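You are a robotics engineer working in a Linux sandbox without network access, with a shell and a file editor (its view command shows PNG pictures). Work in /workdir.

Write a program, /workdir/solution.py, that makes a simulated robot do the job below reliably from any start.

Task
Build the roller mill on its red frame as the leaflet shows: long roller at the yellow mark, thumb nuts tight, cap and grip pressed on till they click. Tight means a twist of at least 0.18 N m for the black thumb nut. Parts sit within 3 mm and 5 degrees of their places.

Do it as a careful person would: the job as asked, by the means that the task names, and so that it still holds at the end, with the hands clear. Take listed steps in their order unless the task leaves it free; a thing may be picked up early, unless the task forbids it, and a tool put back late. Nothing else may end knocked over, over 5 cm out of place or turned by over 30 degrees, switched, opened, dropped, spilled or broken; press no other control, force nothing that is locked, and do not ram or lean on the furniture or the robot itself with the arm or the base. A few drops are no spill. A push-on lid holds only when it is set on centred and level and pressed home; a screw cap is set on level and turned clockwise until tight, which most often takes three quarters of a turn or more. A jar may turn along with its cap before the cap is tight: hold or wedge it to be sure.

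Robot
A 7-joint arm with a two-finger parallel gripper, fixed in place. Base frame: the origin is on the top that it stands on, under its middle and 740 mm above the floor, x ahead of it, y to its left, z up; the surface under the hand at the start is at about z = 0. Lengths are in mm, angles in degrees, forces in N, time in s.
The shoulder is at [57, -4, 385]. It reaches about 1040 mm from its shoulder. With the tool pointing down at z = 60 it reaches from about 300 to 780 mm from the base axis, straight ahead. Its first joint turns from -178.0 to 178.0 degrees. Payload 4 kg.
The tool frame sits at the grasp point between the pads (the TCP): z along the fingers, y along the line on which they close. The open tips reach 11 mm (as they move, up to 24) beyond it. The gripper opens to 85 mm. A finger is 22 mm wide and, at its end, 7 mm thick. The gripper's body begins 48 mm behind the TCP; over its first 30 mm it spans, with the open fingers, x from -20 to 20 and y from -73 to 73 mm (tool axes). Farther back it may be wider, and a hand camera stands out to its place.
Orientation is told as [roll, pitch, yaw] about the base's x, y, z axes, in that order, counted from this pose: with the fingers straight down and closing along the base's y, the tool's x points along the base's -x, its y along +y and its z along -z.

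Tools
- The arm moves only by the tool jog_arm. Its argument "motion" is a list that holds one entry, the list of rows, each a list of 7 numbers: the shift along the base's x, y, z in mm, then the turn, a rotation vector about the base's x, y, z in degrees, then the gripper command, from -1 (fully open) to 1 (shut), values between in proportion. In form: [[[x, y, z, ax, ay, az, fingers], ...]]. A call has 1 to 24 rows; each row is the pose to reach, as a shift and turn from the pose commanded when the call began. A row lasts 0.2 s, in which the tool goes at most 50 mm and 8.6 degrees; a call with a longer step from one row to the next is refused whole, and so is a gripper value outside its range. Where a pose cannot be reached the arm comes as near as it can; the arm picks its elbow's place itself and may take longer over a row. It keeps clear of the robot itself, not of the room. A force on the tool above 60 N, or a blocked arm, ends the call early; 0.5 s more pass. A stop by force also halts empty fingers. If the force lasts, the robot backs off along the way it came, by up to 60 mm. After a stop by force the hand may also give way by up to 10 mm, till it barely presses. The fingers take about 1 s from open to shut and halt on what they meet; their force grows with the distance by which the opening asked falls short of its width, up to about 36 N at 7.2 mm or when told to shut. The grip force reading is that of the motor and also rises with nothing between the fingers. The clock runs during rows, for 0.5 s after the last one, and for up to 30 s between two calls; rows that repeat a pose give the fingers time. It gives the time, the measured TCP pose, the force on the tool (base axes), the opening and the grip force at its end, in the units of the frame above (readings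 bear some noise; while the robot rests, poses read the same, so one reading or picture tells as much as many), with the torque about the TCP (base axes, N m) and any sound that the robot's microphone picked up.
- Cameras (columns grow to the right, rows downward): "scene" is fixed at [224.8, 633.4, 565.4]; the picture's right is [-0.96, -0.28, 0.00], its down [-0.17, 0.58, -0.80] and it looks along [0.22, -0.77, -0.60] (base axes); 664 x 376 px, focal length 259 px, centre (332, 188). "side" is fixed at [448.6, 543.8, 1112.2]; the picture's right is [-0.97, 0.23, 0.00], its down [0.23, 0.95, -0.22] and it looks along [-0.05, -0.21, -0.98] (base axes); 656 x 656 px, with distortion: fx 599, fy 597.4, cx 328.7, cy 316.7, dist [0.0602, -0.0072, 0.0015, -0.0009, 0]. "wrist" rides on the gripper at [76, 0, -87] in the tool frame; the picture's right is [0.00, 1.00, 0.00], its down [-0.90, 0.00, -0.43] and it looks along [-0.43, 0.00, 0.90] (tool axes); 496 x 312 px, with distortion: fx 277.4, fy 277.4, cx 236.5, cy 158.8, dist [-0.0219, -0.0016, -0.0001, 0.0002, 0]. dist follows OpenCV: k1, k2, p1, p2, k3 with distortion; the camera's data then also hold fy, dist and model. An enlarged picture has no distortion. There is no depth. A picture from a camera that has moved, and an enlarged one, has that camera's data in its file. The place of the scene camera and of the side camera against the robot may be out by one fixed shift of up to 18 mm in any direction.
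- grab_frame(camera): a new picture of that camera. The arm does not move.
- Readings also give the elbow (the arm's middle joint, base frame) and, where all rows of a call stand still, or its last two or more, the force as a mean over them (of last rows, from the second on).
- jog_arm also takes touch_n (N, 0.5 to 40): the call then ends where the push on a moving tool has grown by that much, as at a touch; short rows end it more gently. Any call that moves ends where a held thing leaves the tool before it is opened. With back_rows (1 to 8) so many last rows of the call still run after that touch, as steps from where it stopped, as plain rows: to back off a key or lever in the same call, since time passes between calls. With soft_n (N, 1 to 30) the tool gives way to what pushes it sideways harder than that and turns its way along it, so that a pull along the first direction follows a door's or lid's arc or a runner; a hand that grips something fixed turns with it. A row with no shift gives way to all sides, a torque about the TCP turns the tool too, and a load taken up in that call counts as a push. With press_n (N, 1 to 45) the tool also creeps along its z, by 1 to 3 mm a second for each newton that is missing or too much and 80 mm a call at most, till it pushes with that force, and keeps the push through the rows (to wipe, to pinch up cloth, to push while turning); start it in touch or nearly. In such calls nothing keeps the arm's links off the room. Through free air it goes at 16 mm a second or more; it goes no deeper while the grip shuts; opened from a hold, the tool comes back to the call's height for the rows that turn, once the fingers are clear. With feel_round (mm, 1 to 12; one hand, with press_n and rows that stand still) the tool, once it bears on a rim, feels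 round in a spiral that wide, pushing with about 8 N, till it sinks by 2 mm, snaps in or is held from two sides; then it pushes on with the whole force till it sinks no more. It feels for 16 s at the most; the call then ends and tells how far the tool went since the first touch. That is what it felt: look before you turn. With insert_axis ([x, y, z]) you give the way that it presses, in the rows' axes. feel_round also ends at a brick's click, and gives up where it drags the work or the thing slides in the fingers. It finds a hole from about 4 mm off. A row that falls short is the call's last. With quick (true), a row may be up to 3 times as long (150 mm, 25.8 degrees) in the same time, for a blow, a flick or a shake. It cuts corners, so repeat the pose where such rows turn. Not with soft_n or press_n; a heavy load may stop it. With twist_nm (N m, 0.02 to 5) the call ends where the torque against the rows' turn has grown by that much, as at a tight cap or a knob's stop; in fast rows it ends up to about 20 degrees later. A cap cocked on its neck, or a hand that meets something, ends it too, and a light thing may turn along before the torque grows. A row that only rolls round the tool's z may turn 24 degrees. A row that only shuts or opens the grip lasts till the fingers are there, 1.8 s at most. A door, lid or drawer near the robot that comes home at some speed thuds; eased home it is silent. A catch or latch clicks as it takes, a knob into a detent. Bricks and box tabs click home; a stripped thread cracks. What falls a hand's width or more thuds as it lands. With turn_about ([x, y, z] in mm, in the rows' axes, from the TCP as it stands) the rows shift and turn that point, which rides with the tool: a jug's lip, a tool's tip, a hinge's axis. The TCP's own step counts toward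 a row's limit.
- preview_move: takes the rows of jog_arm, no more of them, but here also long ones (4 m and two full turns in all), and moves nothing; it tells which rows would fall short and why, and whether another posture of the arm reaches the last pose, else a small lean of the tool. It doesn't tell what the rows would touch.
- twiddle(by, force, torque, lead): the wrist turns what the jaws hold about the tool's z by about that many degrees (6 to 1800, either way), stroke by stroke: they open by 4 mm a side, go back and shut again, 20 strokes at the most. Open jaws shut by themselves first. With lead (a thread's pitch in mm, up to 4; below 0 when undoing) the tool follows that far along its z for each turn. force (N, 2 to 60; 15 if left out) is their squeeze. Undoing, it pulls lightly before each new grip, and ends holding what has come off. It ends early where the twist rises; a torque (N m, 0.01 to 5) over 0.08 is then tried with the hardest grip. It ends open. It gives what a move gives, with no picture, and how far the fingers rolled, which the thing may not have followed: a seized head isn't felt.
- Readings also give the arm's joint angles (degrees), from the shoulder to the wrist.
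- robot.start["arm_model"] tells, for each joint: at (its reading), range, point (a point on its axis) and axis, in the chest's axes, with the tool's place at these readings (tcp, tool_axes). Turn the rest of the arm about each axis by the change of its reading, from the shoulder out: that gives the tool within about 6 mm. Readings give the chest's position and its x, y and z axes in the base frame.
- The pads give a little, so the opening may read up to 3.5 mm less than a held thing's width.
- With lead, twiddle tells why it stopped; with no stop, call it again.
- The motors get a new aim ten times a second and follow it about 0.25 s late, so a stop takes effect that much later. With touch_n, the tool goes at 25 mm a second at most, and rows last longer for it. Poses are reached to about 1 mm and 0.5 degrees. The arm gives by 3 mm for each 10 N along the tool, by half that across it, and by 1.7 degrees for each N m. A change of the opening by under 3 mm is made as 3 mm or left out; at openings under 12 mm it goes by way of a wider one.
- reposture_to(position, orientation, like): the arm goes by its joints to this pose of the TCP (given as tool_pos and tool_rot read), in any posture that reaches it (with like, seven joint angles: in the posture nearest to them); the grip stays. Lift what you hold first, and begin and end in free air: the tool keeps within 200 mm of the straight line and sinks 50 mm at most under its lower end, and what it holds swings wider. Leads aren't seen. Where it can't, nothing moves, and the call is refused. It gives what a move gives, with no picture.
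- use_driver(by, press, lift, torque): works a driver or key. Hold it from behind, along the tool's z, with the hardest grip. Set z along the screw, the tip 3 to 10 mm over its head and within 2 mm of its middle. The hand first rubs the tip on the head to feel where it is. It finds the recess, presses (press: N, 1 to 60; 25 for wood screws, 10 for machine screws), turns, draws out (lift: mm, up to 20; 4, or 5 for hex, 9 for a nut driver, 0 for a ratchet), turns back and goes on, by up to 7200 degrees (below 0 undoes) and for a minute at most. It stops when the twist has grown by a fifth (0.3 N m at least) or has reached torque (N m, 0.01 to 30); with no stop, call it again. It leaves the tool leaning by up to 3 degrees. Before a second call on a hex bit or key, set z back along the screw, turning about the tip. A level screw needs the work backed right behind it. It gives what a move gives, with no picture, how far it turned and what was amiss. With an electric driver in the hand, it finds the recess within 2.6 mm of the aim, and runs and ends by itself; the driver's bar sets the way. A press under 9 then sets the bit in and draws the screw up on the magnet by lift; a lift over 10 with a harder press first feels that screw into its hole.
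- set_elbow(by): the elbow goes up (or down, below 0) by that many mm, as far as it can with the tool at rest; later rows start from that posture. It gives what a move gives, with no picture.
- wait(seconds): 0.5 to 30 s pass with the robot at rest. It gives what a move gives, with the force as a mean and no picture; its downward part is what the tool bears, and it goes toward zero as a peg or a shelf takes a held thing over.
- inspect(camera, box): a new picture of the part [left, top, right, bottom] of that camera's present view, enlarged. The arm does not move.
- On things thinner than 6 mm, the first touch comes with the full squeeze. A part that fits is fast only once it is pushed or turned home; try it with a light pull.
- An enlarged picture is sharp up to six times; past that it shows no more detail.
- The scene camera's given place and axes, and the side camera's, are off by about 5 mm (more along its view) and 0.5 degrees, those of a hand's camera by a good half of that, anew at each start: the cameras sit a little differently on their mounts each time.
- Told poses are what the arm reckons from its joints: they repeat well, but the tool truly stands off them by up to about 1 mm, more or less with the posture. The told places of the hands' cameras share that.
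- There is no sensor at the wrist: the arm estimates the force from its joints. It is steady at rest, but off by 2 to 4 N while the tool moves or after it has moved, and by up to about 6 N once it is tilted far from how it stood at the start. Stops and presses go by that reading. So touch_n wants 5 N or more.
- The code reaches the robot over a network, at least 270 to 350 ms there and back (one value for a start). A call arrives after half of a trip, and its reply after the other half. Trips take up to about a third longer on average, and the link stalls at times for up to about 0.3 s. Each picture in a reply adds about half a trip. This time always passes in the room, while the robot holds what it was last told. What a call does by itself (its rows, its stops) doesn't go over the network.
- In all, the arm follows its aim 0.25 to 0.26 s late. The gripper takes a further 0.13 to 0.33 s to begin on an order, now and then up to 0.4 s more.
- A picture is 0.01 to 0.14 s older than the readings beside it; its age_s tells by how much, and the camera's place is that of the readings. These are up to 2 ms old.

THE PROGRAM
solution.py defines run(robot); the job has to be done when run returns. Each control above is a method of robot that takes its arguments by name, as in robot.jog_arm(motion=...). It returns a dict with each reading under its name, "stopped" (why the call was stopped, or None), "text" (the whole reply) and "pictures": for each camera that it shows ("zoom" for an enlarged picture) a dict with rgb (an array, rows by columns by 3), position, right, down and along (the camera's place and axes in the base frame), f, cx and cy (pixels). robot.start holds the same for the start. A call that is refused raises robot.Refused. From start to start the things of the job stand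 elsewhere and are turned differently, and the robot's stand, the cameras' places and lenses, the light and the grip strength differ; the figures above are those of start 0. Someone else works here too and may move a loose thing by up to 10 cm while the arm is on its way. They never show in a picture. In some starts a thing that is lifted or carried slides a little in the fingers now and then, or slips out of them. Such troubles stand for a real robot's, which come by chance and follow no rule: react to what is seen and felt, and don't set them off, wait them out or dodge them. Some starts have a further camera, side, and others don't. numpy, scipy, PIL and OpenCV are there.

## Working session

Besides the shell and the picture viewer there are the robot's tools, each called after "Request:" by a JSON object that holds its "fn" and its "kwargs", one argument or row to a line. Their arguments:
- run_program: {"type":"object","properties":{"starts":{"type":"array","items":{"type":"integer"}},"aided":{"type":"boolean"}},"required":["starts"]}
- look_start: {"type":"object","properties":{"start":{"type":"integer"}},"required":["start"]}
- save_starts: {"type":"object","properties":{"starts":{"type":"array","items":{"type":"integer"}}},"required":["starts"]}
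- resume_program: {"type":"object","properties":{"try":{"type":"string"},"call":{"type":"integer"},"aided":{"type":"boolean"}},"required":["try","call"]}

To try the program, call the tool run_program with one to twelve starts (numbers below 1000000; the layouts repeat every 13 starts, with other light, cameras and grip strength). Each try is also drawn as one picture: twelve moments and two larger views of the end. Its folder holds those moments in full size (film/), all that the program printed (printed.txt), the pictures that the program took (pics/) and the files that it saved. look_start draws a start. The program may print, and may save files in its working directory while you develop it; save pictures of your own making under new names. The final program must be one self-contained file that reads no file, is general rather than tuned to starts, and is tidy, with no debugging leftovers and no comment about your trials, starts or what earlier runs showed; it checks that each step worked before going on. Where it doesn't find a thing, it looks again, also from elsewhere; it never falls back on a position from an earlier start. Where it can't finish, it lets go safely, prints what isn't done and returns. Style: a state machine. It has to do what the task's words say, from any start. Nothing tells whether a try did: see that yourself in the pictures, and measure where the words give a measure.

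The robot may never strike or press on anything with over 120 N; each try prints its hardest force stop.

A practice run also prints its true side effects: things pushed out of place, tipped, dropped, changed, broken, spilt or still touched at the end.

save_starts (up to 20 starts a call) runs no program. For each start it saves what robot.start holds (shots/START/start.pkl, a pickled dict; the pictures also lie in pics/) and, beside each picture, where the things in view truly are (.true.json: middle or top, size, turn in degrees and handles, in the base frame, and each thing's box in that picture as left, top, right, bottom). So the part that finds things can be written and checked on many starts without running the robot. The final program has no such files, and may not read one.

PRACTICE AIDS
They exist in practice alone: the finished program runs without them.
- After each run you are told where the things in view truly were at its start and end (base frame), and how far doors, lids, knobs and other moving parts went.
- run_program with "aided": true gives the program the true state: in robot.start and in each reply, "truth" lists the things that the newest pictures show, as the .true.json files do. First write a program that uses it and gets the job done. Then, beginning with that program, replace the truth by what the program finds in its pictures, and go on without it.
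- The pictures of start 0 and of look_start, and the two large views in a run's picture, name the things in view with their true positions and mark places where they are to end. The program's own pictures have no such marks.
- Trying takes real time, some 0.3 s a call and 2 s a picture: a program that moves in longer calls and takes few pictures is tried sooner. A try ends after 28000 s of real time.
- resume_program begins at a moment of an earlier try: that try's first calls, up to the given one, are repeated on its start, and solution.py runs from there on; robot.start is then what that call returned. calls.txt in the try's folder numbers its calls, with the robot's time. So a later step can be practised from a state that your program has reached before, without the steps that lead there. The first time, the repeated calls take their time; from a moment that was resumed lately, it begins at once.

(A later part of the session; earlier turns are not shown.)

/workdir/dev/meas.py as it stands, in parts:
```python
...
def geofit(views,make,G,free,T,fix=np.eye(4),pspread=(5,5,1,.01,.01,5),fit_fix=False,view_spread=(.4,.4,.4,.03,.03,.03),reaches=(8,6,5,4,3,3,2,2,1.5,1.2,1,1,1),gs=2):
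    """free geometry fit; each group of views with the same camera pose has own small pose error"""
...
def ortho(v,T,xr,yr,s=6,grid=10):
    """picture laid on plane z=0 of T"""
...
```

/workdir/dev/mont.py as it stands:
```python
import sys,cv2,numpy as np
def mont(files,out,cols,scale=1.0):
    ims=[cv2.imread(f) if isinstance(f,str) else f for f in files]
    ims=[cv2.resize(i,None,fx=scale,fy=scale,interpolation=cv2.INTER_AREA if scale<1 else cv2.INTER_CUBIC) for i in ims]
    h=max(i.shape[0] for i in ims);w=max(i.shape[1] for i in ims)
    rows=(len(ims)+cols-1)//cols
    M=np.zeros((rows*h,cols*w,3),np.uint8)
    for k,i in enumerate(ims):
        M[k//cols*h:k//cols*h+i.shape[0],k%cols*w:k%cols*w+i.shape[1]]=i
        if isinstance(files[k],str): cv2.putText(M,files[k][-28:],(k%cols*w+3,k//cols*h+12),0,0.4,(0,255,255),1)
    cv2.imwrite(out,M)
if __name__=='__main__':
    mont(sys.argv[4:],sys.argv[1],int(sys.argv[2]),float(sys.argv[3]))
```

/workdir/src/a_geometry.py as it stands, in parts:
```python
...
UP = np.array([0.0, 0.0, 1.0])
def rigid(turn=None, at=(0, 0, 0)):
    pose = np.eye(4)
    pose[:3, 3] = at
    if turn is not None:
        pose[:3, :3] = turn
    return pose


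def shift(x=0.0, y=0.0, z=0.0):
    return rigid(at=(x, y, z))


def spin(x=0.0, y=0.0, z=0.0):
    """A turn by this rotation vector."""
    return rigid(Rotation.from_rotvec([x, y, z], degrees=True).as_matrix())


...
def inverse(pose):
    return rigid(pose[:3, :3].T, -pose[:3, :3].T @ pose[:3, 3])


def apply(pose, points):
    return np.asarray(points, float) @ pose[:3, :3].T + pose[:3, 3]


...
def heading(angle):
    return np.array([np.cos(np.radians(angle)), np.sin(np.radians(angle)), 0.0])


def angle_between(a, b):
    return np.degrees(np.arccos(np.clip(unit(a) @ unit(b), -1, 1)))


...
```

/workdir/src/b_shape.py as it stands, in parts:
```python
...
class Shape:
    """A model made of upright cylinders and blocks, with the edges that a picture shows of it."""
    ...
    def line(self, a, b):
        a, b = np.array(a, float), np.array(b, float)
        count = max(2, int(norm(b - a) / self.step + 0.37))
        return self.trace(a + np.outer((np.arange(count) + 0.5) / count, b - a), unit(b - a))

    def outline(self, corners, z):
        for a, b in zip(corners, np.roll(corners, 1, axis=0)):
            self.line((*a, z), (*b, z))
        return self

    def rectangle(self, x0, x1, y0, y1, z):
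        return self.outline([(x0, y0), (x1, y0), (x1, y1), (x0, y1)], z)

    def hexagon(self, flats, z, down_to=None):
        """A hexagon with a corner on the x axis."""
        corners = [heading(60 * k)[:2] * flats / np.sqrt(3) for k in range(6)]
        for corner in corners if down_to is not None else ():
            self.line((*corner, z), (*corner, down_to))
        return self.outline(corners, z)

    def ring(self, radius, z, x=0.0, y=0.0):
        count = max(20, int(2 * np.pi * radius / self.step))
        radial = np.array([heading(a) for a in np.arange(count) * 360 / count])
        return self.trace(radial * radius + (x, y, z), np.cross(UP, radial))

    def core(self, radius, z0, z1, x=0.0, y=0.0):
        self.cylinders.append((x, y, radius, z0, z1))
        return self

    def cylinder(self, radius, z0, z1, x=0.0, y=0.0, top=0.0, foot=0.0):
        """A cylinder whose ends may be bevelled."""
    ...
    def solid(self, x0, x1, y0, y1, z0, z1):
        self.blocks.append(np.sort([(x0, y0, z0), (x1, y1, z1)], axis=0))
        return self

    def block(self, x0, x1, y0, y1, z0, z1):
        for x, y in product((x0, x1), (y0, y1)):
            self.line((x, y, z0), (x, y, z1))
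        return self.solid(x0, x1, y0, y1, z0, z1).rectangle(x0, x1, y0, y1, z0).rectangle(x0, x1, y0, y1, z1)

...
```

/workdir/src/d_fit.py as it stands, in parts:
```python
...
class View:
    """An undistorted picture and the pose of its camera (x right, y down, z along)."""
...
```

```bash
cd /workdir; cat runs/011_start8/log.txt | cut -c1-230
```

```text
jog  t 1.4 err [ 0.4 -0.3  0.1] [-0.  -0.1  0. ] F [-0.6, -0.7, 0.1] q [24.3, 28.7, 50.0, 66.8, -21.6, 93.4, -159.5] None
like [ 52.65  28.31   0.    89.35  -0.    62.34 -32.65] [0.01] 1.51 t: 8.8 | tool_pos: [349.8, 380.3, 299.9] | tool_rot: [0.1, 0.1, -159.8] | wrist_force: [-0.5, 0.3, -0.3] | moment: [0.05, -0.15, -0.04] | finger_gap: 85.0 | grip_
rep t 8.8 err [-0.2  0.3 -0.1] [-0.06 -0.13  0.2 ] F [-0.5, 0.3, -0.3] q [52.2, 28.3, -0.7, 89.3, 0.6, 62.3, -32.9] None
jog same t 10.3 err [0.  0.2 0. ] [-0.06 -0.13  0.2 ] F [-0.4, 0.3, -0.3] q [52.1, 28.3, -0.7, 89.3, 0.6, 62.3, -32.9] None
like [42.27 49.2   0.   69.38 -0.   61.41 47.73] [0.04] 1.13 t: 15.4 | tool_pos: [499.5, 399.6, 199.7] | tool_rot: [-0.2, 0.0, -90.2] | wrist_force: [-0.8, 0.2, -0.3] | moment: [0.05, -0.04, -0.02] | finger_gap: 85.0 | grip_force:
rep t 15.4 err [-0.5 -0.4 -0.3] [ 0.   0.2 -0.2] F [-0.8, 0.2, -0.3] q [40.8, 49.4, -2.6, 69.2, 2.0, 61.6, 46.4] None
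jog z100 t 17.6 err [-0.1  0.3 -0.1] [-0.2  0.  -0.1] F [-1.1, 0.1, -1.6] q [41.7, 57.4, -1.0, 72.6, 1.3, 50.1, 46.7] None
jog z90 t 19.3 err [-0.4  0.3  0. ] [-0.2  0.  -0.1] F [-0.8, -0.2, -0.1] q [41.7, 58.3, -1.1, 72.7, 1.4, 49.1, 46.7] None
jog z85 t 21.0 err [-0.3  0.3 -0.3] [-0.2  0.  -0.1] F [-0.9, -0.9, 0.6] q [41.7, 58.8, -1.1, 72.7, 1.4, 48.6, 46.6] None
jog z82 t 22.7 err [-0.1  0.3  0.4] [-0.2  0.  -0.1] F [-0.6, -0.7, -0.1] q [41.7, 59.1, -1.1, 72.7, 1.5, 48.4, 46.6] None
jog z80 t 24.4 err [-0.2  0.4  0.2] [-0.2  0.  -0.1] F [-1.0, -0.1, -0.3] q [41.7, 59.3, -1.1, 72.7, 1.5, 48.2, 46.6] None
jog dx0.3 t 25.7 err [-0.5  0.4  0.4] [-0.2  0.  -0.1] F [-1.0, -0.1, -0.3] q [41.7, 59.3, -1.1, 72.7, 1.5, 48.2, 46.6] None
jog dx0.6 t 27.0 err [0.2 0.1 0.3] [-0.2  0.  -0.1] F [-0.9, -0.4, -0.5] q [41.6, 59.4, -1.1, 72.5, 1.5, 48.3, 46.7] None
jog dx0.9 t 28.4 err [-0.2  0.1  0.4] [-0.2  0.  -0.1] F [-1.0, -0.5, -0.6] q [41.6, 59.3, -1.1, 72.5, 1.5, 48.3, 46.7] None
jog dx1.2 t 29.6 err [-0.4  0.1  0.4] [-0.2  0.  -0.1] F [-0.9, -0.5, -0.5] q [41.6, 59.3, -1.1, 72.5, 1.5, 48.3, 46.7] None
jog dx1.5 t 30.9 err [0.4 0.1 0.4] [-0.2  0.  -0.1] F [-0.4, -0.6, -0.5] q [41.6, 59.4, -1.1, 72.3, 1.5, 48.4, 46.8] None
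jog dx1.8 t 32.3 err [0.  0.1 0.5] [-0.2  0.  -0.1] F [-0.5, -0.6, -0.5] q [41.6, 59.4, -1.1, 72.3, 1.5, 48.4, 46.7] None
jog dx1.5 t 33.6 err [0.3 0.1 0.5] [-0.2  0.  -0.1] F [-0.5, -0.6, -0.5] q [41.6, 59.4, -1.1, 72.3, 1.5, 48.4, 46.7] None
jog dx1.2 t 35.0 err [0.2 0.1 0.4] [-0.2  0.  -0.1] F [-0.1, -0.5, -1.0] q [41.6, 59.4, -1.1, 72.4, 1.5, 48.3, 46.7] None
jog dx0.9 t 36.3 err [0.2 0.  0.1] [-0.2  0.  -0.1] F [0.0, -0.5, -1.1] q [41.6, 59.4, -1.1, 72.4, 1.5, 48.3, 46.7] None
jog dx0.6 t 37.7 err [-0.2  0.2  0.2] [-0.2  0.  -0.1] F [0.0, -0.3, 0.1] q [41.7, 59.3, -1.1, 72.6, 1.5, 48.2, 46.6] None
jog dx0.3 t 39.0 err [0.1 0.1 0.2] [-0.2  0.  -0.1] F [0.0, -0.3, 0.1] q [41.7, 59.3, -1.1, 72.6, 1.5, 48.2, 46.6] None
jog dx0 t 40.4 err [0.5 0.1 0.2] [-0.2  0.  -0.1] F [0.0, -0.3, 0.1] q [41.7, 59.3, -1.1, 72.6, 1.5, 48.2, 46.6] None
jog dx0.3 dz2 t 41.8 err [ 0.   0.2 -0.1] [-0.2  0.  -0.1] F [-0.8, -1.7, 0.0] q [41.7, 59.5, -1.1, 72.6, 1.5, 48.0, 46.6] None
jog dx0.6 dz2 t 43.1 err [-0.3  0.3  0. ] [-0.2  0.  -0.1] F [-1.0, -0.9, 0.5] q [41.7, 59.7, -1.1, 72.6, 1.5, 47.8, 46.6] None
jog dx0.9 dz2 t 44.3 err [0.4 0.  0.1] [-0.2  0.  -0.1] F [-0.6, -1.4, -0.8] q [41.6, 60.0, -1.1, 72.4, 1.5, 47.7, 46.7] None
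jog dx1.2 dz2 t 45.6 err [0.1 0.3 0. ] [-0.2  0.  -0.1] F [-0.8, -1.1, 0.1] q [41.6, 60.2, -1.1, 72.4, 1.5, 47.5, 46.7] None
jog dx0.6 dz2 t 46.9 err [-0.4  0.2 -0.1] [-0.2  0.  -0.1] F [-1.5, -1.2, -0.9] q [41.7, 60.3, -1.1, 72.6, 1.6, 47.2, 46.6] None
jog dx0 dz2 t 48.2 err [ 0.5  0.2 -0.1] [-0.2  0.  -0.1] F [-1.7, -0.7, -0.8] q [41.7, 60.5, -1.1, 72.6, 1.6, 47.1, 46.6] None
jog dx-0.6 dz2 t 49.6 err [-0.2  0.6 -0.1] [-0.2  0.  -0.1] F [0.0, -0.3, -0.4] q [41.7, 60.6, -1.1, 72.7, 1.6, 46.8, 46.5] None
jog slow t 51.5 err [ 0.3 -0.1 -0.1] [-0.2  0.  -0.1] F [-1.0, -0.9, 0.8] q [41.6, 61.3, -1.2, 72.6, 1.6, 46.3, 46.6] None
jog slow t 53.5 err [0.4 0.  0.3] [-0.2  0.  -0.1] F [-1.0, -0.7, -0.3] q [41.6, 61.6, -1.2, 72.5, 1.6, 46.0, 46.5] None
jog slow t 55.4 err [-0.2  0.3 -0.3] [-0.2  0.  -0.1] F [-0.9, 0.2, 0.3] q [41.7, 62.1, -1.2, 72.5, 1.7, 45.5, 46.5] None
jog slow t 57.3 err [ 0.  -0.4  0.2] [-0.2  0.  -0.1] F [-0.4, -0.4, 0.3] q [41.6, 62.4, -1.2, 72.6, 1.7, 45.1, 46.5] None
jog slow t 59.2 err [0.4 0.  0. ] [-0.2  0.  -0.1] F [-0.5, -0.3, 1.2] q [41.6, 62.9, -1.2, 72.4, 1.7, 44.9, 46.5] None
jog slow t 61.2 err [ 0.1  0.  -0.3] [-0.2  0.  -0.1] F [-0.7, -0.1, -0.2] q [41.6, 63.3, -1.2, 72.3, 1.7, 44.5, 46.5] None
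jog touch t 64.2 err [-0.2  0.   8.5] [-0.2  0.  -0.1] F [0.1, -0.7, -0.1] q [41.6, 64.9, -1.3, 72.1, 1.9, 43.1, 46.3] stopped in row 11: the force on the tool changed by as much as was asked; the commanded pose now lies on the ro
t: 64.2
tool_pos: [499.8, 400.0, 24.5]
tool_rot: [0.0, -0.2, -90.1]
wrist_force: [0.1, -0.7, -0.1]
moment: [0.2, 0.06, -0.06]
finger_gap: 0.0
grip_force: 19.8
joint angles: [41.6, 64.9, -1.3, 72.1, 1.9, 43.1, 46.3]
elbow: [348.0, 248.9, 564.0]
joints allow a turn about the tool's z of: [260.0, -160.0]
chest position: [0.0, -0.0, 384.8]
chest axes: [[1.0, 0.0, 0.0], [0.0, 1.0, 0.0], [0.0, 0.0, 1.0]]
stopped in row 11: the force on the tool changed by as much as was asked; the commanded pose now lies on the row's line, as far along as the tool got
wait t 65.7 err [0.1 0.1 0. ] [0. 0. 0.] F [0.1, -0.6, 0.1] q [41.6, 64.9, -1.3, 72.1, 1.9, 43.1, 46.3] None
jog push t 67.5 err [0.1 0.1 2.9] [ 0.1 -0.  -0. ] F [-1.7, -2.4, 5.4] q [41.5, 64.9, -1.3, 72.2, 1.9, 43.1, 46.4] None
jog back t 69.2 err [0.1 0.1 0. ] [0. 0. 0.] F [0.1, -0.7, 0.2] q [41.6, 64.9, -1.3, 72.1, 1.9, 43.1, 46.3] None
jog back t 70.9 err [ 0.   0.3 -0.1] [0. 0. 0.] F [-0.8, -0.7, -0.5] q [41.6, 64.7, -1.3, 72.2, 1.9, 43.3, 46.3] None
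jog back t 72.7 err [ 0.   0.2 -0.1] [0. 0. 0.] F [-0.9, -1.1, 0.3] q [41.6, 64.5, -1.3, 72.2, 1.9, 43.4, 46.3] None
jog  t 74.8 err [0.1 0.2 0.1] [0.2 0.1 0.4] F [-0.6, -1.1, 0.3] q [40.5, 49.3, -3.1, 69.3, 2.4, 61.5, 46.7] None
like [  42.27   49.2     0.     69.38   -0.     61.41 -102.27] [0.75] 2.08 t: 83.4 | tool_pos: [499.9, 400.0, 199.7] | tool_rot: [-0.1, -0.1, 119.8] | wrist_force: [-0.3, -1.3, 0.0] | moment: [0.22, 0.02, 0.01] | finger_gap: 0.0 |
rep t 83.4 err [-0.1  0.  -0.3] [ 0.14 -0.04 -0.2 ] F [-0.3, -1.3, 0.0] q [43.1, 49.0, 1.9, 69.7, -1.8, 61.1, -101.2] None
like [ 30.42  39.76   0.    99.89 -46.22  67.33 -41.38] [0.46] 1.29 t: 87.6 | tool_pos: [299.4, 380.2, 250.5] | tool_rot: [-0.2, -44.8, 140.2] | wrist_force: [-2.4, 0.1, -2.4] | moment: [0.0, 0.17, -0.01] | finger_gap: 0.0 | grip_
rep t 87.6 err [-0.6  0.2  0.5] [-0.02 -0.24  0.06] F [-2.4, 0.1, -2.4] q [30.6, 39.6, 0.4, 100.0, -46.3, 67.4, -41.1] None
jog  t 89.3 err [ 0.  -0.6 -0.5] [-0.01 -0.12  0.13] F [-2.2, -1.0, -3.1] q [29.2, 51.3, -1.7, 101.5, -50.0, 57.7, -31.0] None
jog  t 91.0 err [-0.6 -0.5  0.3] [-0.07 -0.2   0.13] F [-1.3, -0.4, -3.4] q [30.1, 39.5, -0.5, 100.1, -45.8, 67.0, -41.5] None
refused it found no way there; nothing moved
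like [  91.15   38.86  -60.    108.67   47.53   75.81 -162.46] [inf] 1.79 t: 98.5 | tool_pos: [-100.1, 329.8, 249.6] | tool_rot: [0.1, 19.9, -170.1] | wrist_force: [-1.5, -0.6, 0.1] | moment: [0.22, -0.13, -0.02] | finger_gap: 0.0
rep t 98.5 err [-0.1 -0.2 -0.4] [-0.11  0.08 -0.13] F [-1.5, -0.6, 0.1] q [92.2, 40.4, -58.9, 107.2, 48.4, 75.8, -162.4] None
jog  t 100.3 err [ 0.5 -0.3  0.2] [-0.11  0.08 -0.13] F [-1.1, -0.3, 0.5] q [107.4, 43.0, -37.0, 116.8, 51.0, 54.8, -170.0] None
jog  t 101.6 err [ 8.3 16.9 12.3] [-0.09 -0.02 -0.23] F [-0.6, -0.8, 0.3] q [112.9, 44.2, -34.0, 118.8, 51.4, 51.4, -174.9] None
jog  t 103.5 err [ 8.6 16.6 12.7] [-0.11  0.08 -0.23] F [-1.4, -1.5, 0.9] q [94.6, 35.3, -49.5, 104.9, 43.0, 72.5, -153.3] None
like [ 41.42  25.37   0.    94.32  -0.    60.31 -21.42] [0.] 1.86 t: 111.2 | tool_pos: [400.2, 300.2, 300.2] | tool_rot: [0.0, 0.0, -160.2] | wrist_force: [0.2, 0.0, 0.3] | moment: [0.0, 0.12, -0.13] | finger_gap: 0.0 | grip_force
rep t 111.2 err [0.2 0.2 0.2] [ 0.   0.  -0.2] F [0.2, 0.0, 0.3] q [39.8, 25.4, -2.0, 94.1, 1.0, 60.4, -22.4] None
```

```bash
cd /workdir; export OMP_NUM_THREADS=1 OPENBLAS_NUM_THREADS=1; cat > dev/m11.py <<'E'
exec(open('/workdir/dev/meas.py').read())
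L=pickle.load(open('/workdir/runs/006_start8/log.pkl','rb'))
ims=[]
for i in (1,3,5,7,9):
    v=View(L[i]['pic'],np.eye(4)); tool=rigid(L[i]['pose'][1],L[i]['pose'][0]); e=apply(inverse(tool),v.eye); print(i,L[i]['gap'],e)
    T=tool@rigid(np.array([[0,1,0],[0,0,-1],[-1,0,0.]]).T if abs(e[0])>abs(e[1]) else np.array([[1,0,0],[0,0,-1],[0,1,0.]]).T)
    ims.append(ortho(v,T,(-100,110),(-35,190),2.8,10))
mont(ims,'/workdir/view/a.png',3,1)
import json,glob
for s in range(13):
    seen={}
    for f in glob.glob(f'/workdir/shots/{s}/pics/*.true.json'):
        for t in json.load(open(f))['things']:
            if t['tilt']: seen[t['name'],tuple(t['centre'])]=t
    for k,t in seen.items(): print(s,k,t['size'],t['yaw'],t['tilt'],t['foot_top_z'])
E
python3 dev/m11.py
```

```text
1 85.0 [-639.96   -3.21  -97.26]
3 42.9 [-640.02   -3.37  -98.12]
5 0.0 [-639.74    1.78 -101.04]
7 0.0 [  2.09 640.63 -97.71]
9 85.0 [  2.69 639.85 -96.48]
0 ('bronze bush', (415.0, 63.0, 9.0)) [22.0, 21.0, 18.0] -7.0 180 [0.0, 18.0]
6 ('bronze bush', (514.0, 427.0, 10.0)) [22.0, 21.0, 18.0] 12.0 73 [-3.0, 22.0]
6 ('short idler roller', (588.0, 91.0, 16.0)) [32.0, 32.0, 119.0] -11.0 90 [-3.0, 34.0]
7 ('bronze bush', (365.0, 373.0, 9.0)) [22.0, 21.0, 18.0] 88.0 180 [0.0, 18.0]
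7 ('bronze bush', (536.0, 294.0, 9.0)) [22.0, 21.0, 18.0] 145.0 180 [0.0, 18.0]
9 ('short idler roller', (519.0, 33.0, 16.0)) [32.0, 32.0, 119.0] -179.0 90 [-6.0, 38.0]
```

View /workdir/view/a.png

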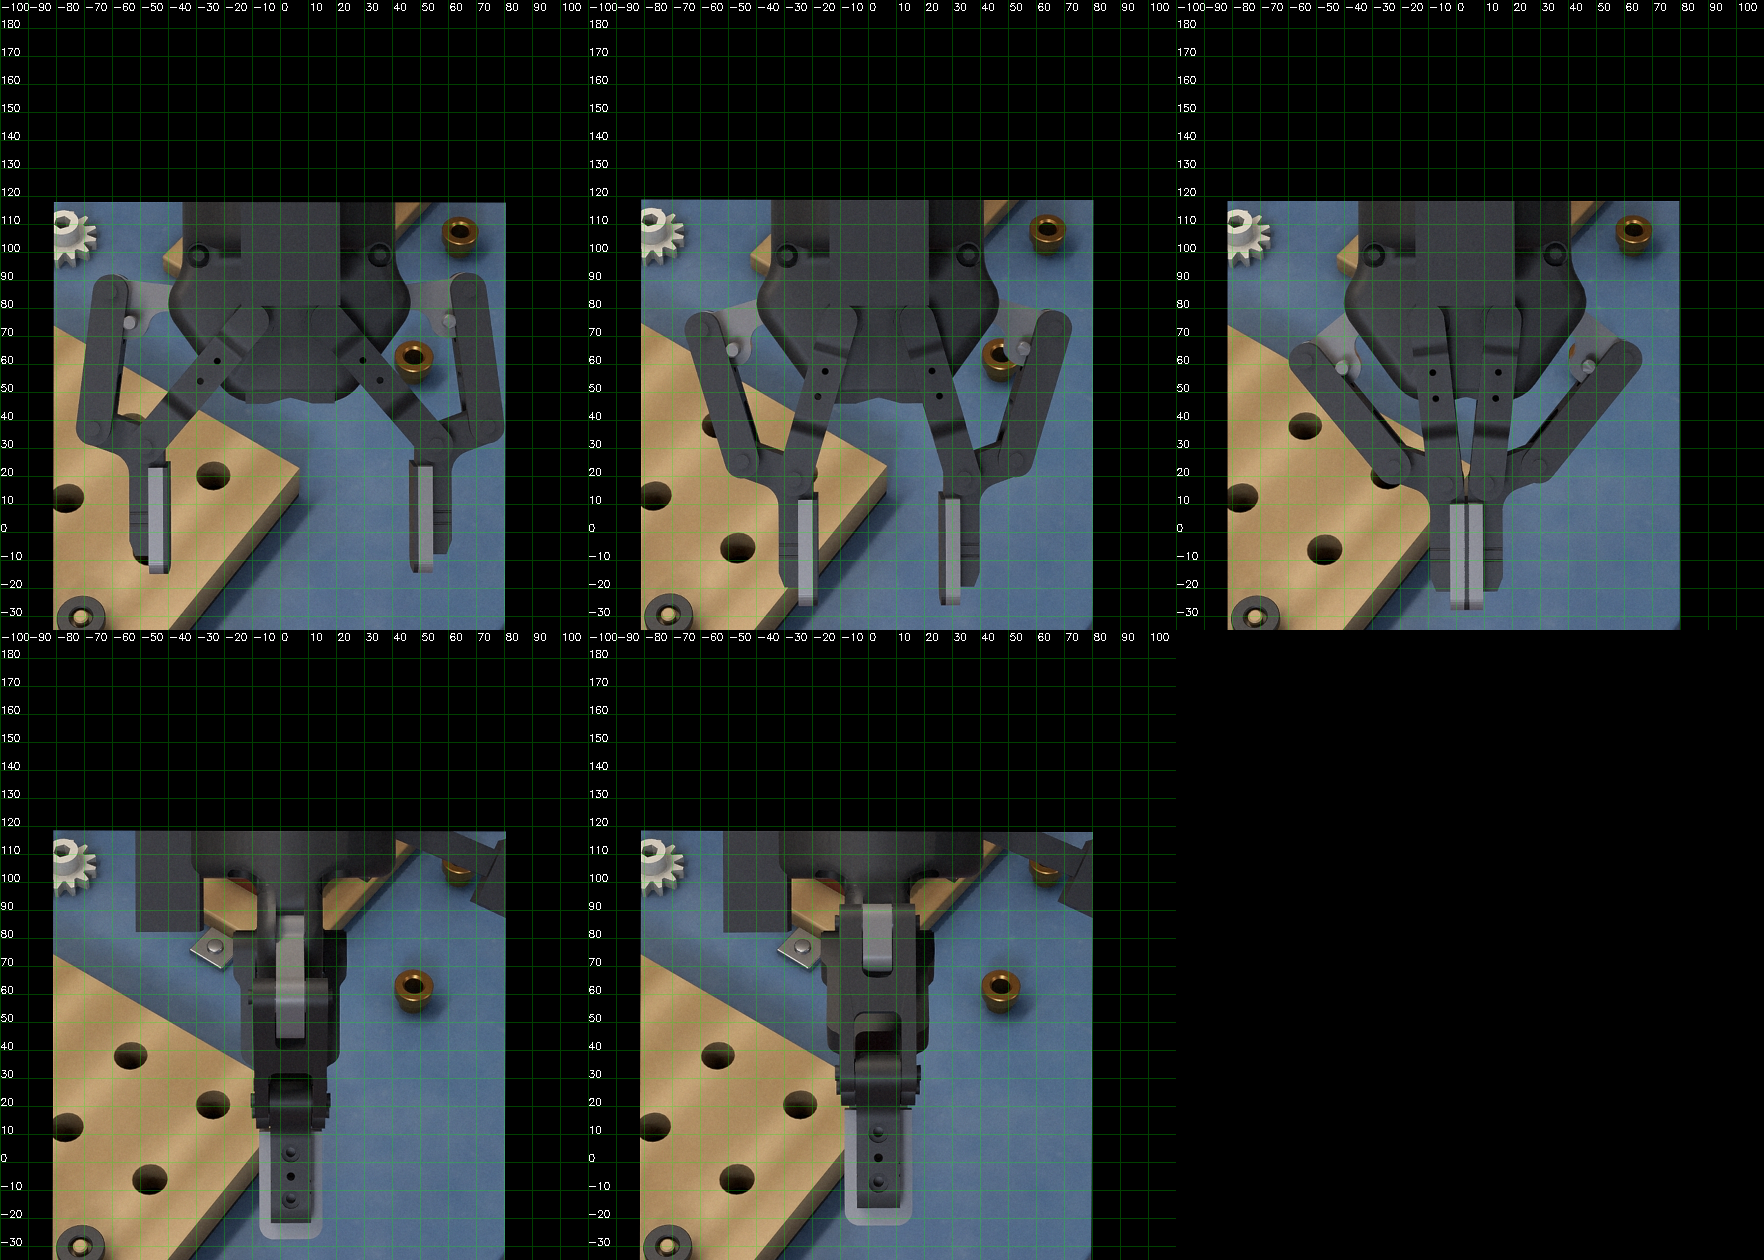

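```bash
cd /workdir; export OMP_NUM_THREADS=1 OPENBLAS_NUM_THREADS=1; grep -n "^4[89]\|^5[01]" runs/011_start8/calls.txt | cut -c1-400; cat > dev/m12.py <<'E'
exec(open('/workdir/dev/meas.py').read())
fix,_=pickle.load(open('/workdir/dev/fix8b.pkl','rb'))
L=pickle.load(open('/workdir/runs/009_start8/log.pkl','rb'))[:2]+pickle.load(open('/workdir/runs/006_start8/log.pkl','rb'))[12:]
V=[View(l['pic'],fix) for l in L]
ims=[]
for s in (8,2,6):
  for c in ('scene','side'):
    st=pickle.load(open(f'/workdir/shots/{s}/start.pkl','rb')); p=st['pictures'][c]
    if 'dist' in p:
        K=np.array([[p['f'],0,p['cx']],[0,p.get('fy',p['f']),p['cy']],[0,0,1]]); K2=K.copy();K2[1,1]=K[0,0]
        p=dict(p); p['rgb']=cv2.undistort(p['rgb'],K,np.array(p.get('dist',[0]*5)),None,K2)
    v=View(p,np.eye(4))
    T={8:shift(395,5)@spin(z=-5),2:shift(445,-5)@spin(z=2),6:shift(385,10)@spin(z=5)}[s]@spin(z=180)@spin(x=68)
    ims.append(ortho(v,T,(-260,260),(-40,340),1.5,50))
mont(ims,'/workdir/view/a.png',2,1)
E
python3 dev/m12.py
```

```text
48:48 101.6 s jog_arm
49:49 103.5 s jog_arm
50:50 111.2 s reposture_to
```

View /workdir/view/a.png

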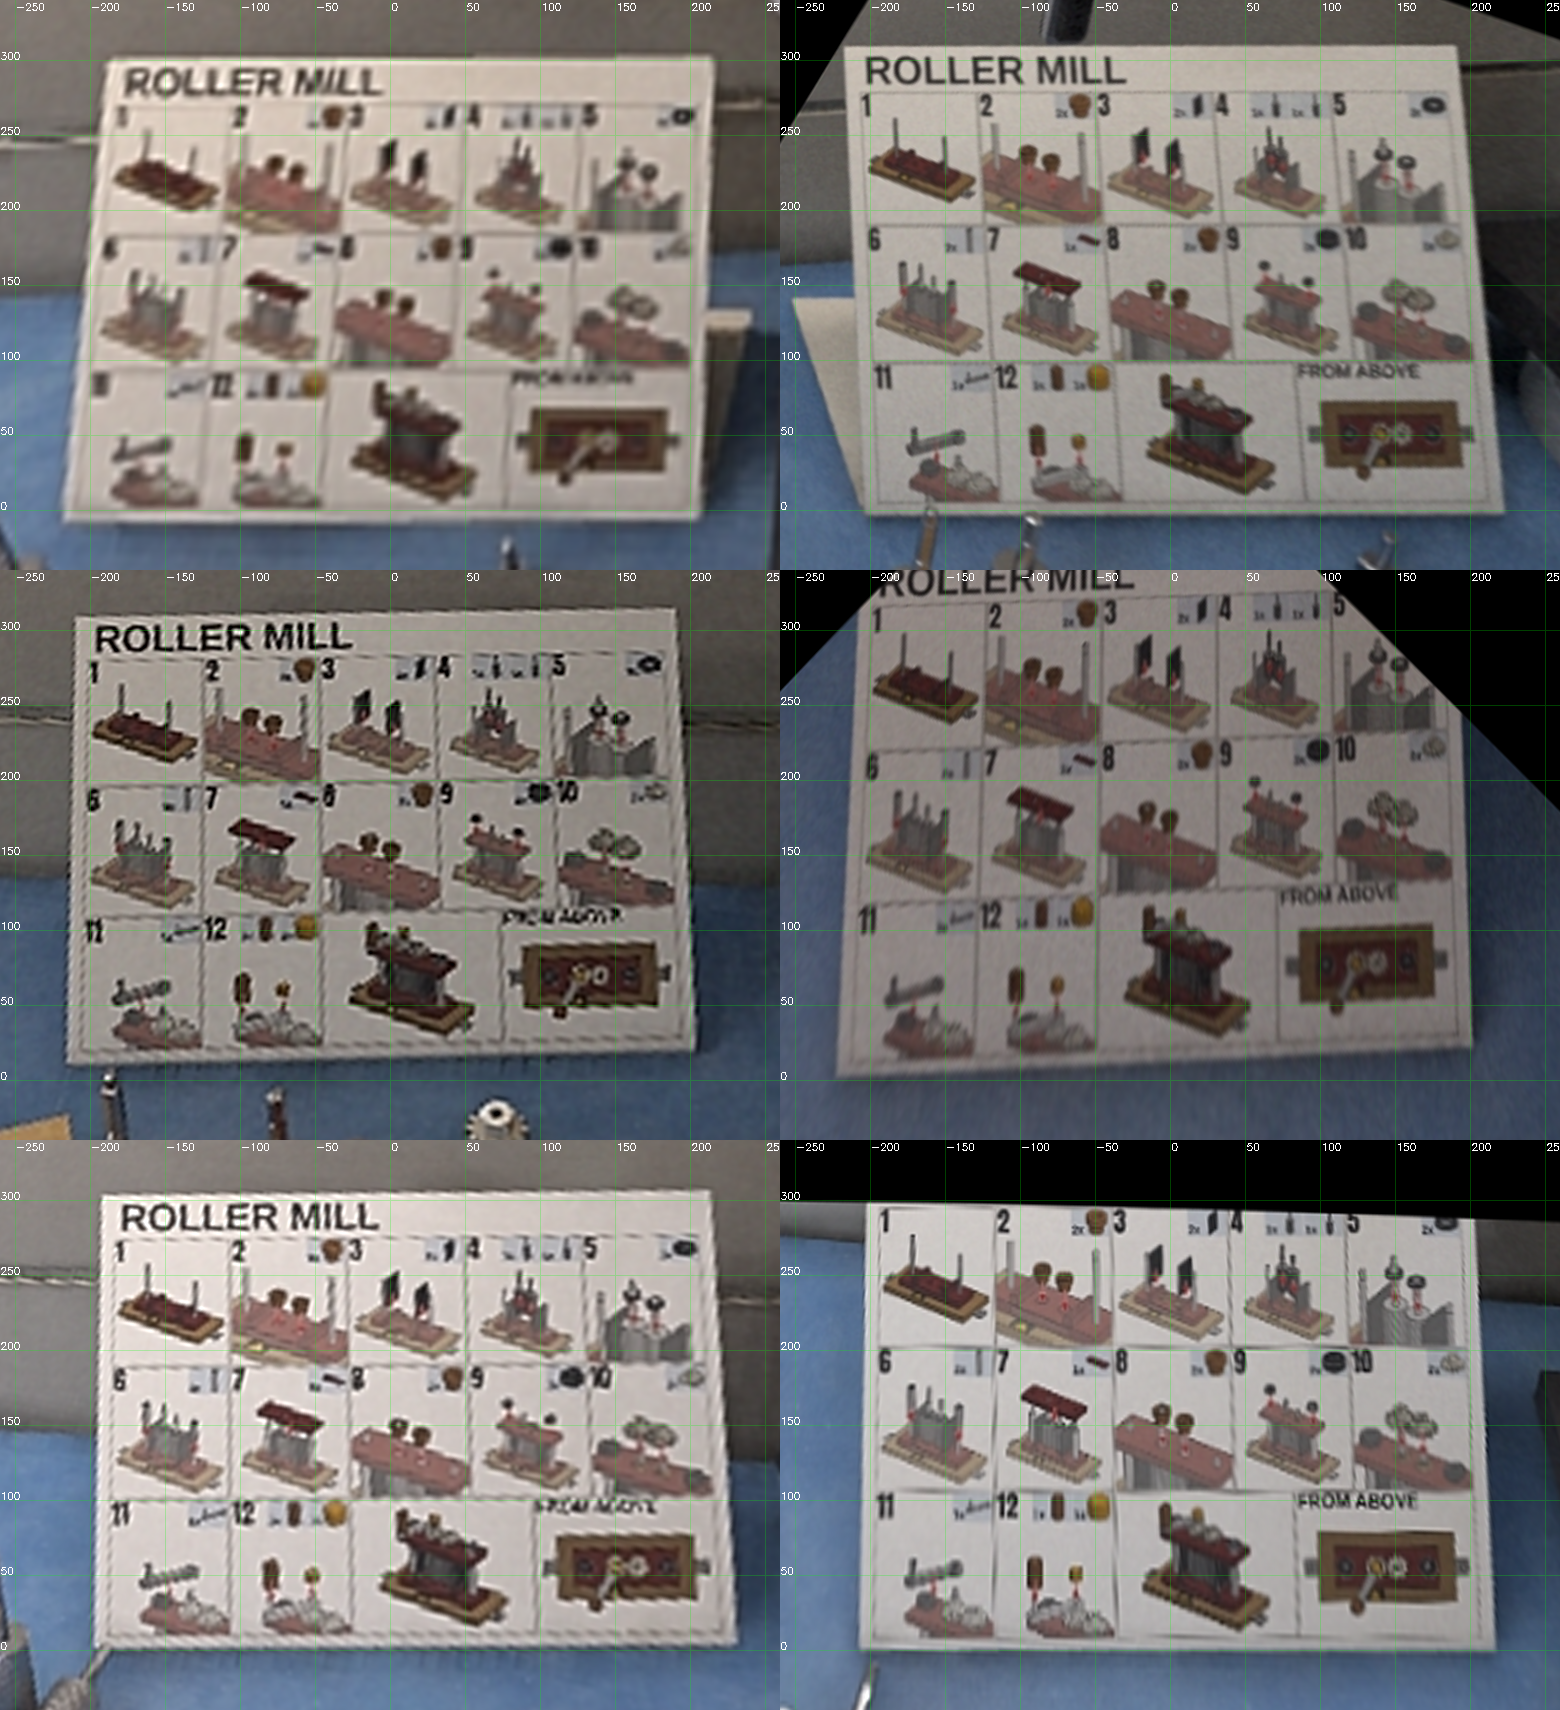

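```bash
cd /workdir; export OMP_NUM_THREADS=1 OPENBLAS_NUM_THREADS=1; cat > src/c_models.py <<'E'
# ---------------------------------------------------------------- the things of the job

HOLE, SLOT, ROD, CRANK_PIN = 17.0, 41.5, 66.0, 66.3
LEAFLET_LEAN = 25


@dataclass(eq=False)
class Kind:
    """A sort of thing. Its z axis is the one that points up in the finished mill."""
    name: str
    shape: Shape
    pinches: tuple = ()  # where the pads may take it: (x, lowest z, highest z, width along y)
    tilts: tuple = (0,)  # the turns about y at which it rests on a level top
    period: int = 0  # the turn about z after which it looks the same; 0 for a round thing
    warm: bool = False  # bronze, wood, yellow or red, rather than grey

    @cached_property
    def corners(self):
        return np.vstack(self.shape.hulls)

    @cached_property
    def middle(self):
        return (self.corners.min(0) + self.corners.max(0)) / 2

    @cached_property
    def length(self):
        return np.ptp(self.corners, axis=0).max()

    def resting(self, tilt):
        """Its pose on a level top, with its middle over the origin."""
        pose = spin(y=tilt) @ shift(*-self.middle)
        return shift(z=-apply(pose, self.corners)[:, 2].min()) @ pose


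@dataclass(eq=False)
class Thing:
    kind: Kind
    pose: np.ndarray
    loose: bool = True

    @property
    def middle(self):
        return apply(self.pose, self.kind.middle)

    @property
    def corners(self):
        return apply(self.pose, self.kind.corners)

    @property
    def tilt(self):
        return angle_between(self.pose[:3, 2], UP)


def frame_shape():
    """The frame on its board; the yellow mark lies at +x, +y."""
    shape = Shape(1.5).solid(-110, 110, -50, 50, 0, 16).rectangle(-109.7, 109.7, -49.7, 49.7, 16)
    shape.solid(-83, 83, -28.9, 28.9, 16, 32).rectangle(-83, 83, -28.9, 28.9, 32).solid(-130, 130, -12, 12, 0, 6)
    for side in (-1, 1):
        shape.ring(8.5, 32, side * HOLE).core(4, 32, 127.3, side * ROD).ring(3.05, 128.3, side * ROD)
        x = side * SLOT
        shape.solid(x - 5.7, x + 5.7, -28.3, 28.3, 32, 43.5).rectangle(x - 5.7, x + 5.7, -28.3, 28.3, 43.5)
        shape.rectangle(x - 3.05, x + 3.05, -25.5, 25.5, 43.5)
    return shape.rectangle(6, 35.8, 31.6, 47.5, 16.3).outline([(20.9, 32.3), (9.2, 46.4), (32.6, 46.4)], 16.3)


def tray_shape():
    shape = Shape(2).solid(-110, 110, -95, 95, 0, 28).rectangle(-110, 110, -95, 95, 28)
    for x in (-80, -25):
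        shape.ring(9, 28, x, 60).ring(9, 28, x, 5).ring(6, 28, x, -60)
    for y in (60, 5):
        shape.core(7, 28, 36, 30, y).core(3.4, 36, 43.7, 30, y).core(3.4, 28, 50, 85, y)
    return shape.solid(29, 41, -84, -26, 28, 40).solid(79, 91, -84, -26, 28, 40)


def leaflet_shape():
    """The leaflet's sheet, with z up along it and y toward its reader."""
    shape = Shape(5).solid(-210, 210, -130, 0, 0, 297)
    for x in (-210, 210):
        shape.line((x, 0, 0), (x, 0, 297))
    return shape.line((-210, 0, 0), (210, 0, 0)).line((-210, 0, 297), (210, 0, 297))


def roller_shape(hexagon_top):
    shape = Shape(0.8).cylinder(5, 0, 14).cylinder(16.2, 14, 74, top=1, foot=1).cylinder(5, 74, 100.3)
    return shape.core(4.6, 100.3, hexagon_top)


def shaft_end(hexagon_top):
    """The hexagon of a roller's shaft, which shows how the roller is turned."""
    return Shape(0.4).core(4.2, 100, hexagon_top - 1.1).hexagon(8.66, hexagon_top - 1, 102)


def gear_shape():
    tooth = [(13.55, -2.8, 0), (19.65, -1.05, 0), (19.65, 1.05, 0), (13.55, 2.8, 0)]
    teeth = np.vstack([apply(spin(z=30 * k), tooth) for k in range(12)])[:, :2]
    return Shape(0.6).core(19.6, 0, 8).outline(teeth, 8).cylinder(9.55, 8, 20).hexagon(9.05, 20)


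def crank_shape():
    shape = Shape(0.8).cylinder(10.55, 0, 10).cylinder(4, 9, 36, CRANK_PIN, top=0.75).solid(8, 75.7, -6.5, 6.5, 0, 8.9)
    for a, b in (((9, -6.55), (75.8, -6.55)), ((75.8, -6.55), (75.8, 6.55)), ((75.8, 6.55), (9, 6.55))):
        shape.line((*a, 8.9), (*b, 8.9))
    return shape.outline([heading(30 + 60 * k)[:2] * 5.22 for k in range(6)], 10)


def plate_shape():
    shape = Shape(1.2).solid(-83, 83, -28, 28, 0, 12).rectangle(-83, 83, -28, 28, 12)
    for side in (-1, 1):
        shape.ring(8.5, 12, side * HOLE).ring(4.7, 12, side * ROD)
    return shape


FRAME = Kind("frame", frame_shape(), period=360)
TRAY = Kind("tray", tray_shape(), period=360)
LEAFLET = Kind("leaflet", leaflet_shape(), period=360)
BUSH = Kind("bush", Shape(0.6).cylinder(8, 0, 10.5, foot=1).cylinder(11, 10.5, 18, top=0.5).ring(6.55, 18).ring(5.6, 0),
            ((0, 11, 17.6, 22), (0, 1, 10, 16)), (0, 73, 180), warm=True)
PANEL = Kind("cheek panel", Shape(1.2).block(-2.4, 2.4, -24.9, 24.9, 0, 73.3), ((0, 50, 72, 50),), (0, 90), 180)
LONG_ROLLER = Kind("long roller", roller_shape(129).cylinder(3.4, 129, 138, top=0.75), ((0, 77, 112, 10),), (0, 90))
SHORT_ROLLER = Kind("short roller", roller_shape(119).ring(3.6, 119), ((0, 77, 112, 10),), (0, 90))
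WASHER = Kind("washer", Shape(0.6).cylinder(11.9, 0, 5).ring(6.1, 5), ((0, -1.2, 5, 24),))
TUBE = Kind("spacer tube", Shape(0.8).cylinder(7.9, 0, 74).ring(4.6, 74).ring(4.6, 0), ((0, 50, 73, 16),), (0, 90))
PLATE = Kind("bearing plate", plate_shape(), ((0, 1.3, 12, 56),), period=180, warm=True)
NUT = Kind("thumb nut", Shape(0.6).cylinder(9, 0, 4.6).cylinder(14.1, 4.6, 16.2, top=0.5).ring(4.85, 16.2).ring(4.85, 0),
           ((0, 5, 15.6, 28.5),), (0, 90, 180))
GEAR = Kind("gear", gear_shape(), ((0, 9.5, 20, 19),), period=60)
CRANK = Kind("crank", crank_shape(), ((24, 1.3, 8.9, 13),), period=360)
CAP = Kind("cap", Shape(0.6).cylinder(9.55, 0, 13.8, top=2).ring(4, 0), ((0, 1.3, 11.6, 19),), (0, 90, 180), warm=True)
GRIP = Kind("grip", Shape(0.7).cylinder(11.05, 0, 40.1, top=3, foot=1).ring(5.3, 0).ring(11.05, 28.1),
            ((0, 12, 36, 22),), (0, 90, 180), warm=True)

SHAFT_ENDS = {LONG_ROLLER: shaft_end(130).cylinder(3.4, 130, 138, top=0.75),
              SHORT_ROLLER: shaft_end(119).hexagon(6.65, 119)}
TRAY_PLACES = [(WASHER, (30, 60, 36.3)), (WASHER, (30, 5, 36.3)), (TUBE, (85, 60, 28)), (TUBE, (85, 5, 28)),
               (PANEL, (35, -55, 28)), (PANEL, (85, -55, 28))]

# ---------------------------------------------------------------- the robot's own shape

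STAND = Kind("stand", Shape(20).solid(-92, 122, -136, 217, 68, 102).core(122, 0, 68).core(52, 100, 300, 58)
             .core(30, 100, 1500, -58, 170).core(47, 100, 112, -58, 170))
HAND_BODY = (Shape(4.5).solid(-22, 22, -77, 77, -102, -51).core(43, -170, -98).core(50, -340, -170)
             .solid(-59, -30, -19, 19, -170, -83).solid(38, 102, -16, 16, -170, -84).solid(30, 80, -49, 49, -178, -140))
CAMERA_ON_HAND = np.array([76.0, 0.0, -87.0])


def tip(gap):
    """How far the fingertips reach beyond the TCP."""
    return np.sqrt(57.15 ** 2 - (gap / 2 - 6.2) ** 2) - 32.75


@lru_cache(maxsize=None)
def fingers(gap):
    shape, inner, end = Shape(1.5), gap / 2, tip(gap)
    for side in (-1, 1):
        shape.solid(-11, 11, side * inner, side * (inner + 7), end - 38, end)
        shape.solid(-8, 8, side * (inner + 7), side * (inner + 13), end - 38, end - 6.5)
        shape.solid(-14, 14, side * (inner + 1), side * (inner + 20), -50, end - 38)
        shape.solid(-14, 14, side * (inner + 20), side * (inner + 33), -50, end - 43)
        shape.solid(-15, 15, side * (inner + 33), side * min(inner + 52, 76), -51, end - 54)
    return shape.solid(-20, 20, -26, 26, -51, -48)


@lru_cache(maxsize=None)
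def hand_points(gap):
    return np.vstack([fingers(gap).skin, HAND_BODY.skin])


def pad_sides(gap):
    """The grey sides of the pads, which the hand camera sees in every picture."""
    shape, end = Shape(0.5), tip(gap)
    for side in (-1, 1):
        inner, outer = side * (gap / 2 + 1.5), side * (gap / 2 + 6.6)
        shape.line((11, inner, end - 37), (11, inner, end - 5)).line((11, outer, end - 37), (11, outer, end - 5))
        shape.line((11, inner, end - 37.2), (11, outer, end - 37.2)).line((11, inner, end - 2.6), (11, outer, end - 2.6))
    return shape


E
cat > dev/m13.py <<'E'
exec(open('/workdir/dev/meas.py').read()); exec(open('/workdir/src/c_models.py').read())
L=pickle.load(open('/workdir/runs/009_start8/log.pkl','rb'))
fix,_=pickle.load(open('/workdir/dev/fix8b.pkl','rb'))
for i in (3,4,5,7,8):
    v=View(L[i]['pic'],fix); tool=rigid(L[i]['pose'][1],L[i]['pose'][0]); gap=L[i]['gap']
    def pads(a,b,c,d):
        shape,end=Shape(.5),tip(gap)
        for side in (-1,1):
            inner, outer = side * (gap / 2 + a), side * (gap / 2 + b)
            shape.line((11, inner, end - 36), (11, inner, end - 5)).line((11, outer, end - 36), (11, outer, end - 5))
            shape.line((11, inner, end - c), (11, outer, end - c)).line((11, inner, end - d), (11, outer, end - d))
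        return shape
    print(gap); geofit([v],pads,dict(a=1.5,b=6.6,c=37.2,d=2.6),list('abcd'),tool@shift(y=.7),fix=fix,pspread=(.001,2 if i<7 else .001,.001,.001,.001,2 if i<7 else .001),view_spread=[1e-4]*6,reaches=(3,2,2,1.5,1,1))
E
python3 dev/m13.py
```

```text
85.0
match [0.76]
a=1.61(0.04) b=6.77(0.11) c=37.20(2.00) d=2.58(0.20)
pose [198.7  399.22 150.7 ] [180.     0.34  -0.  ] fix [ 0.  0.  0.  0. -0. -0.]
42.9
match [0.92]
a=1.90(0.04) b=7.09(0.04) c=36.99(0.13) d=2.67(0.25)
pose [198.8  398.59 150.7 ] [180.    -0.01  -0.  ] fix [-0.  0.  0.  0. -0. -0.]
20.7
match [0.91]
a=1.81(0.04) b=7.00(0.04) c=36.91(0.17) d=2.58(0.23)
pose [198.8  398.59 150.7 ] [180.     0.01  -0.  ] fix [-0.  0. -0.  0. -0. -0.]
42.5
match [0.93]
a=1.79(0.04) b=6.94(0.04) c=37.04(0.14) d=2.71(0.22)
pose [198.8 398.7 150.7] [180.    -0.16  -0.  ] fix [ 0.  0.  0.  0. -0. -0.]
42.5
match [0.94]
a=1.99(0.04) b=7.15(0.04) c=36.91(0.12) d=2.42(0.21)
pose [198.8 398.7 150.7] [-180.      0.16    0.  ] fix [-0.  0.  0. -0.  0.  0.]
```

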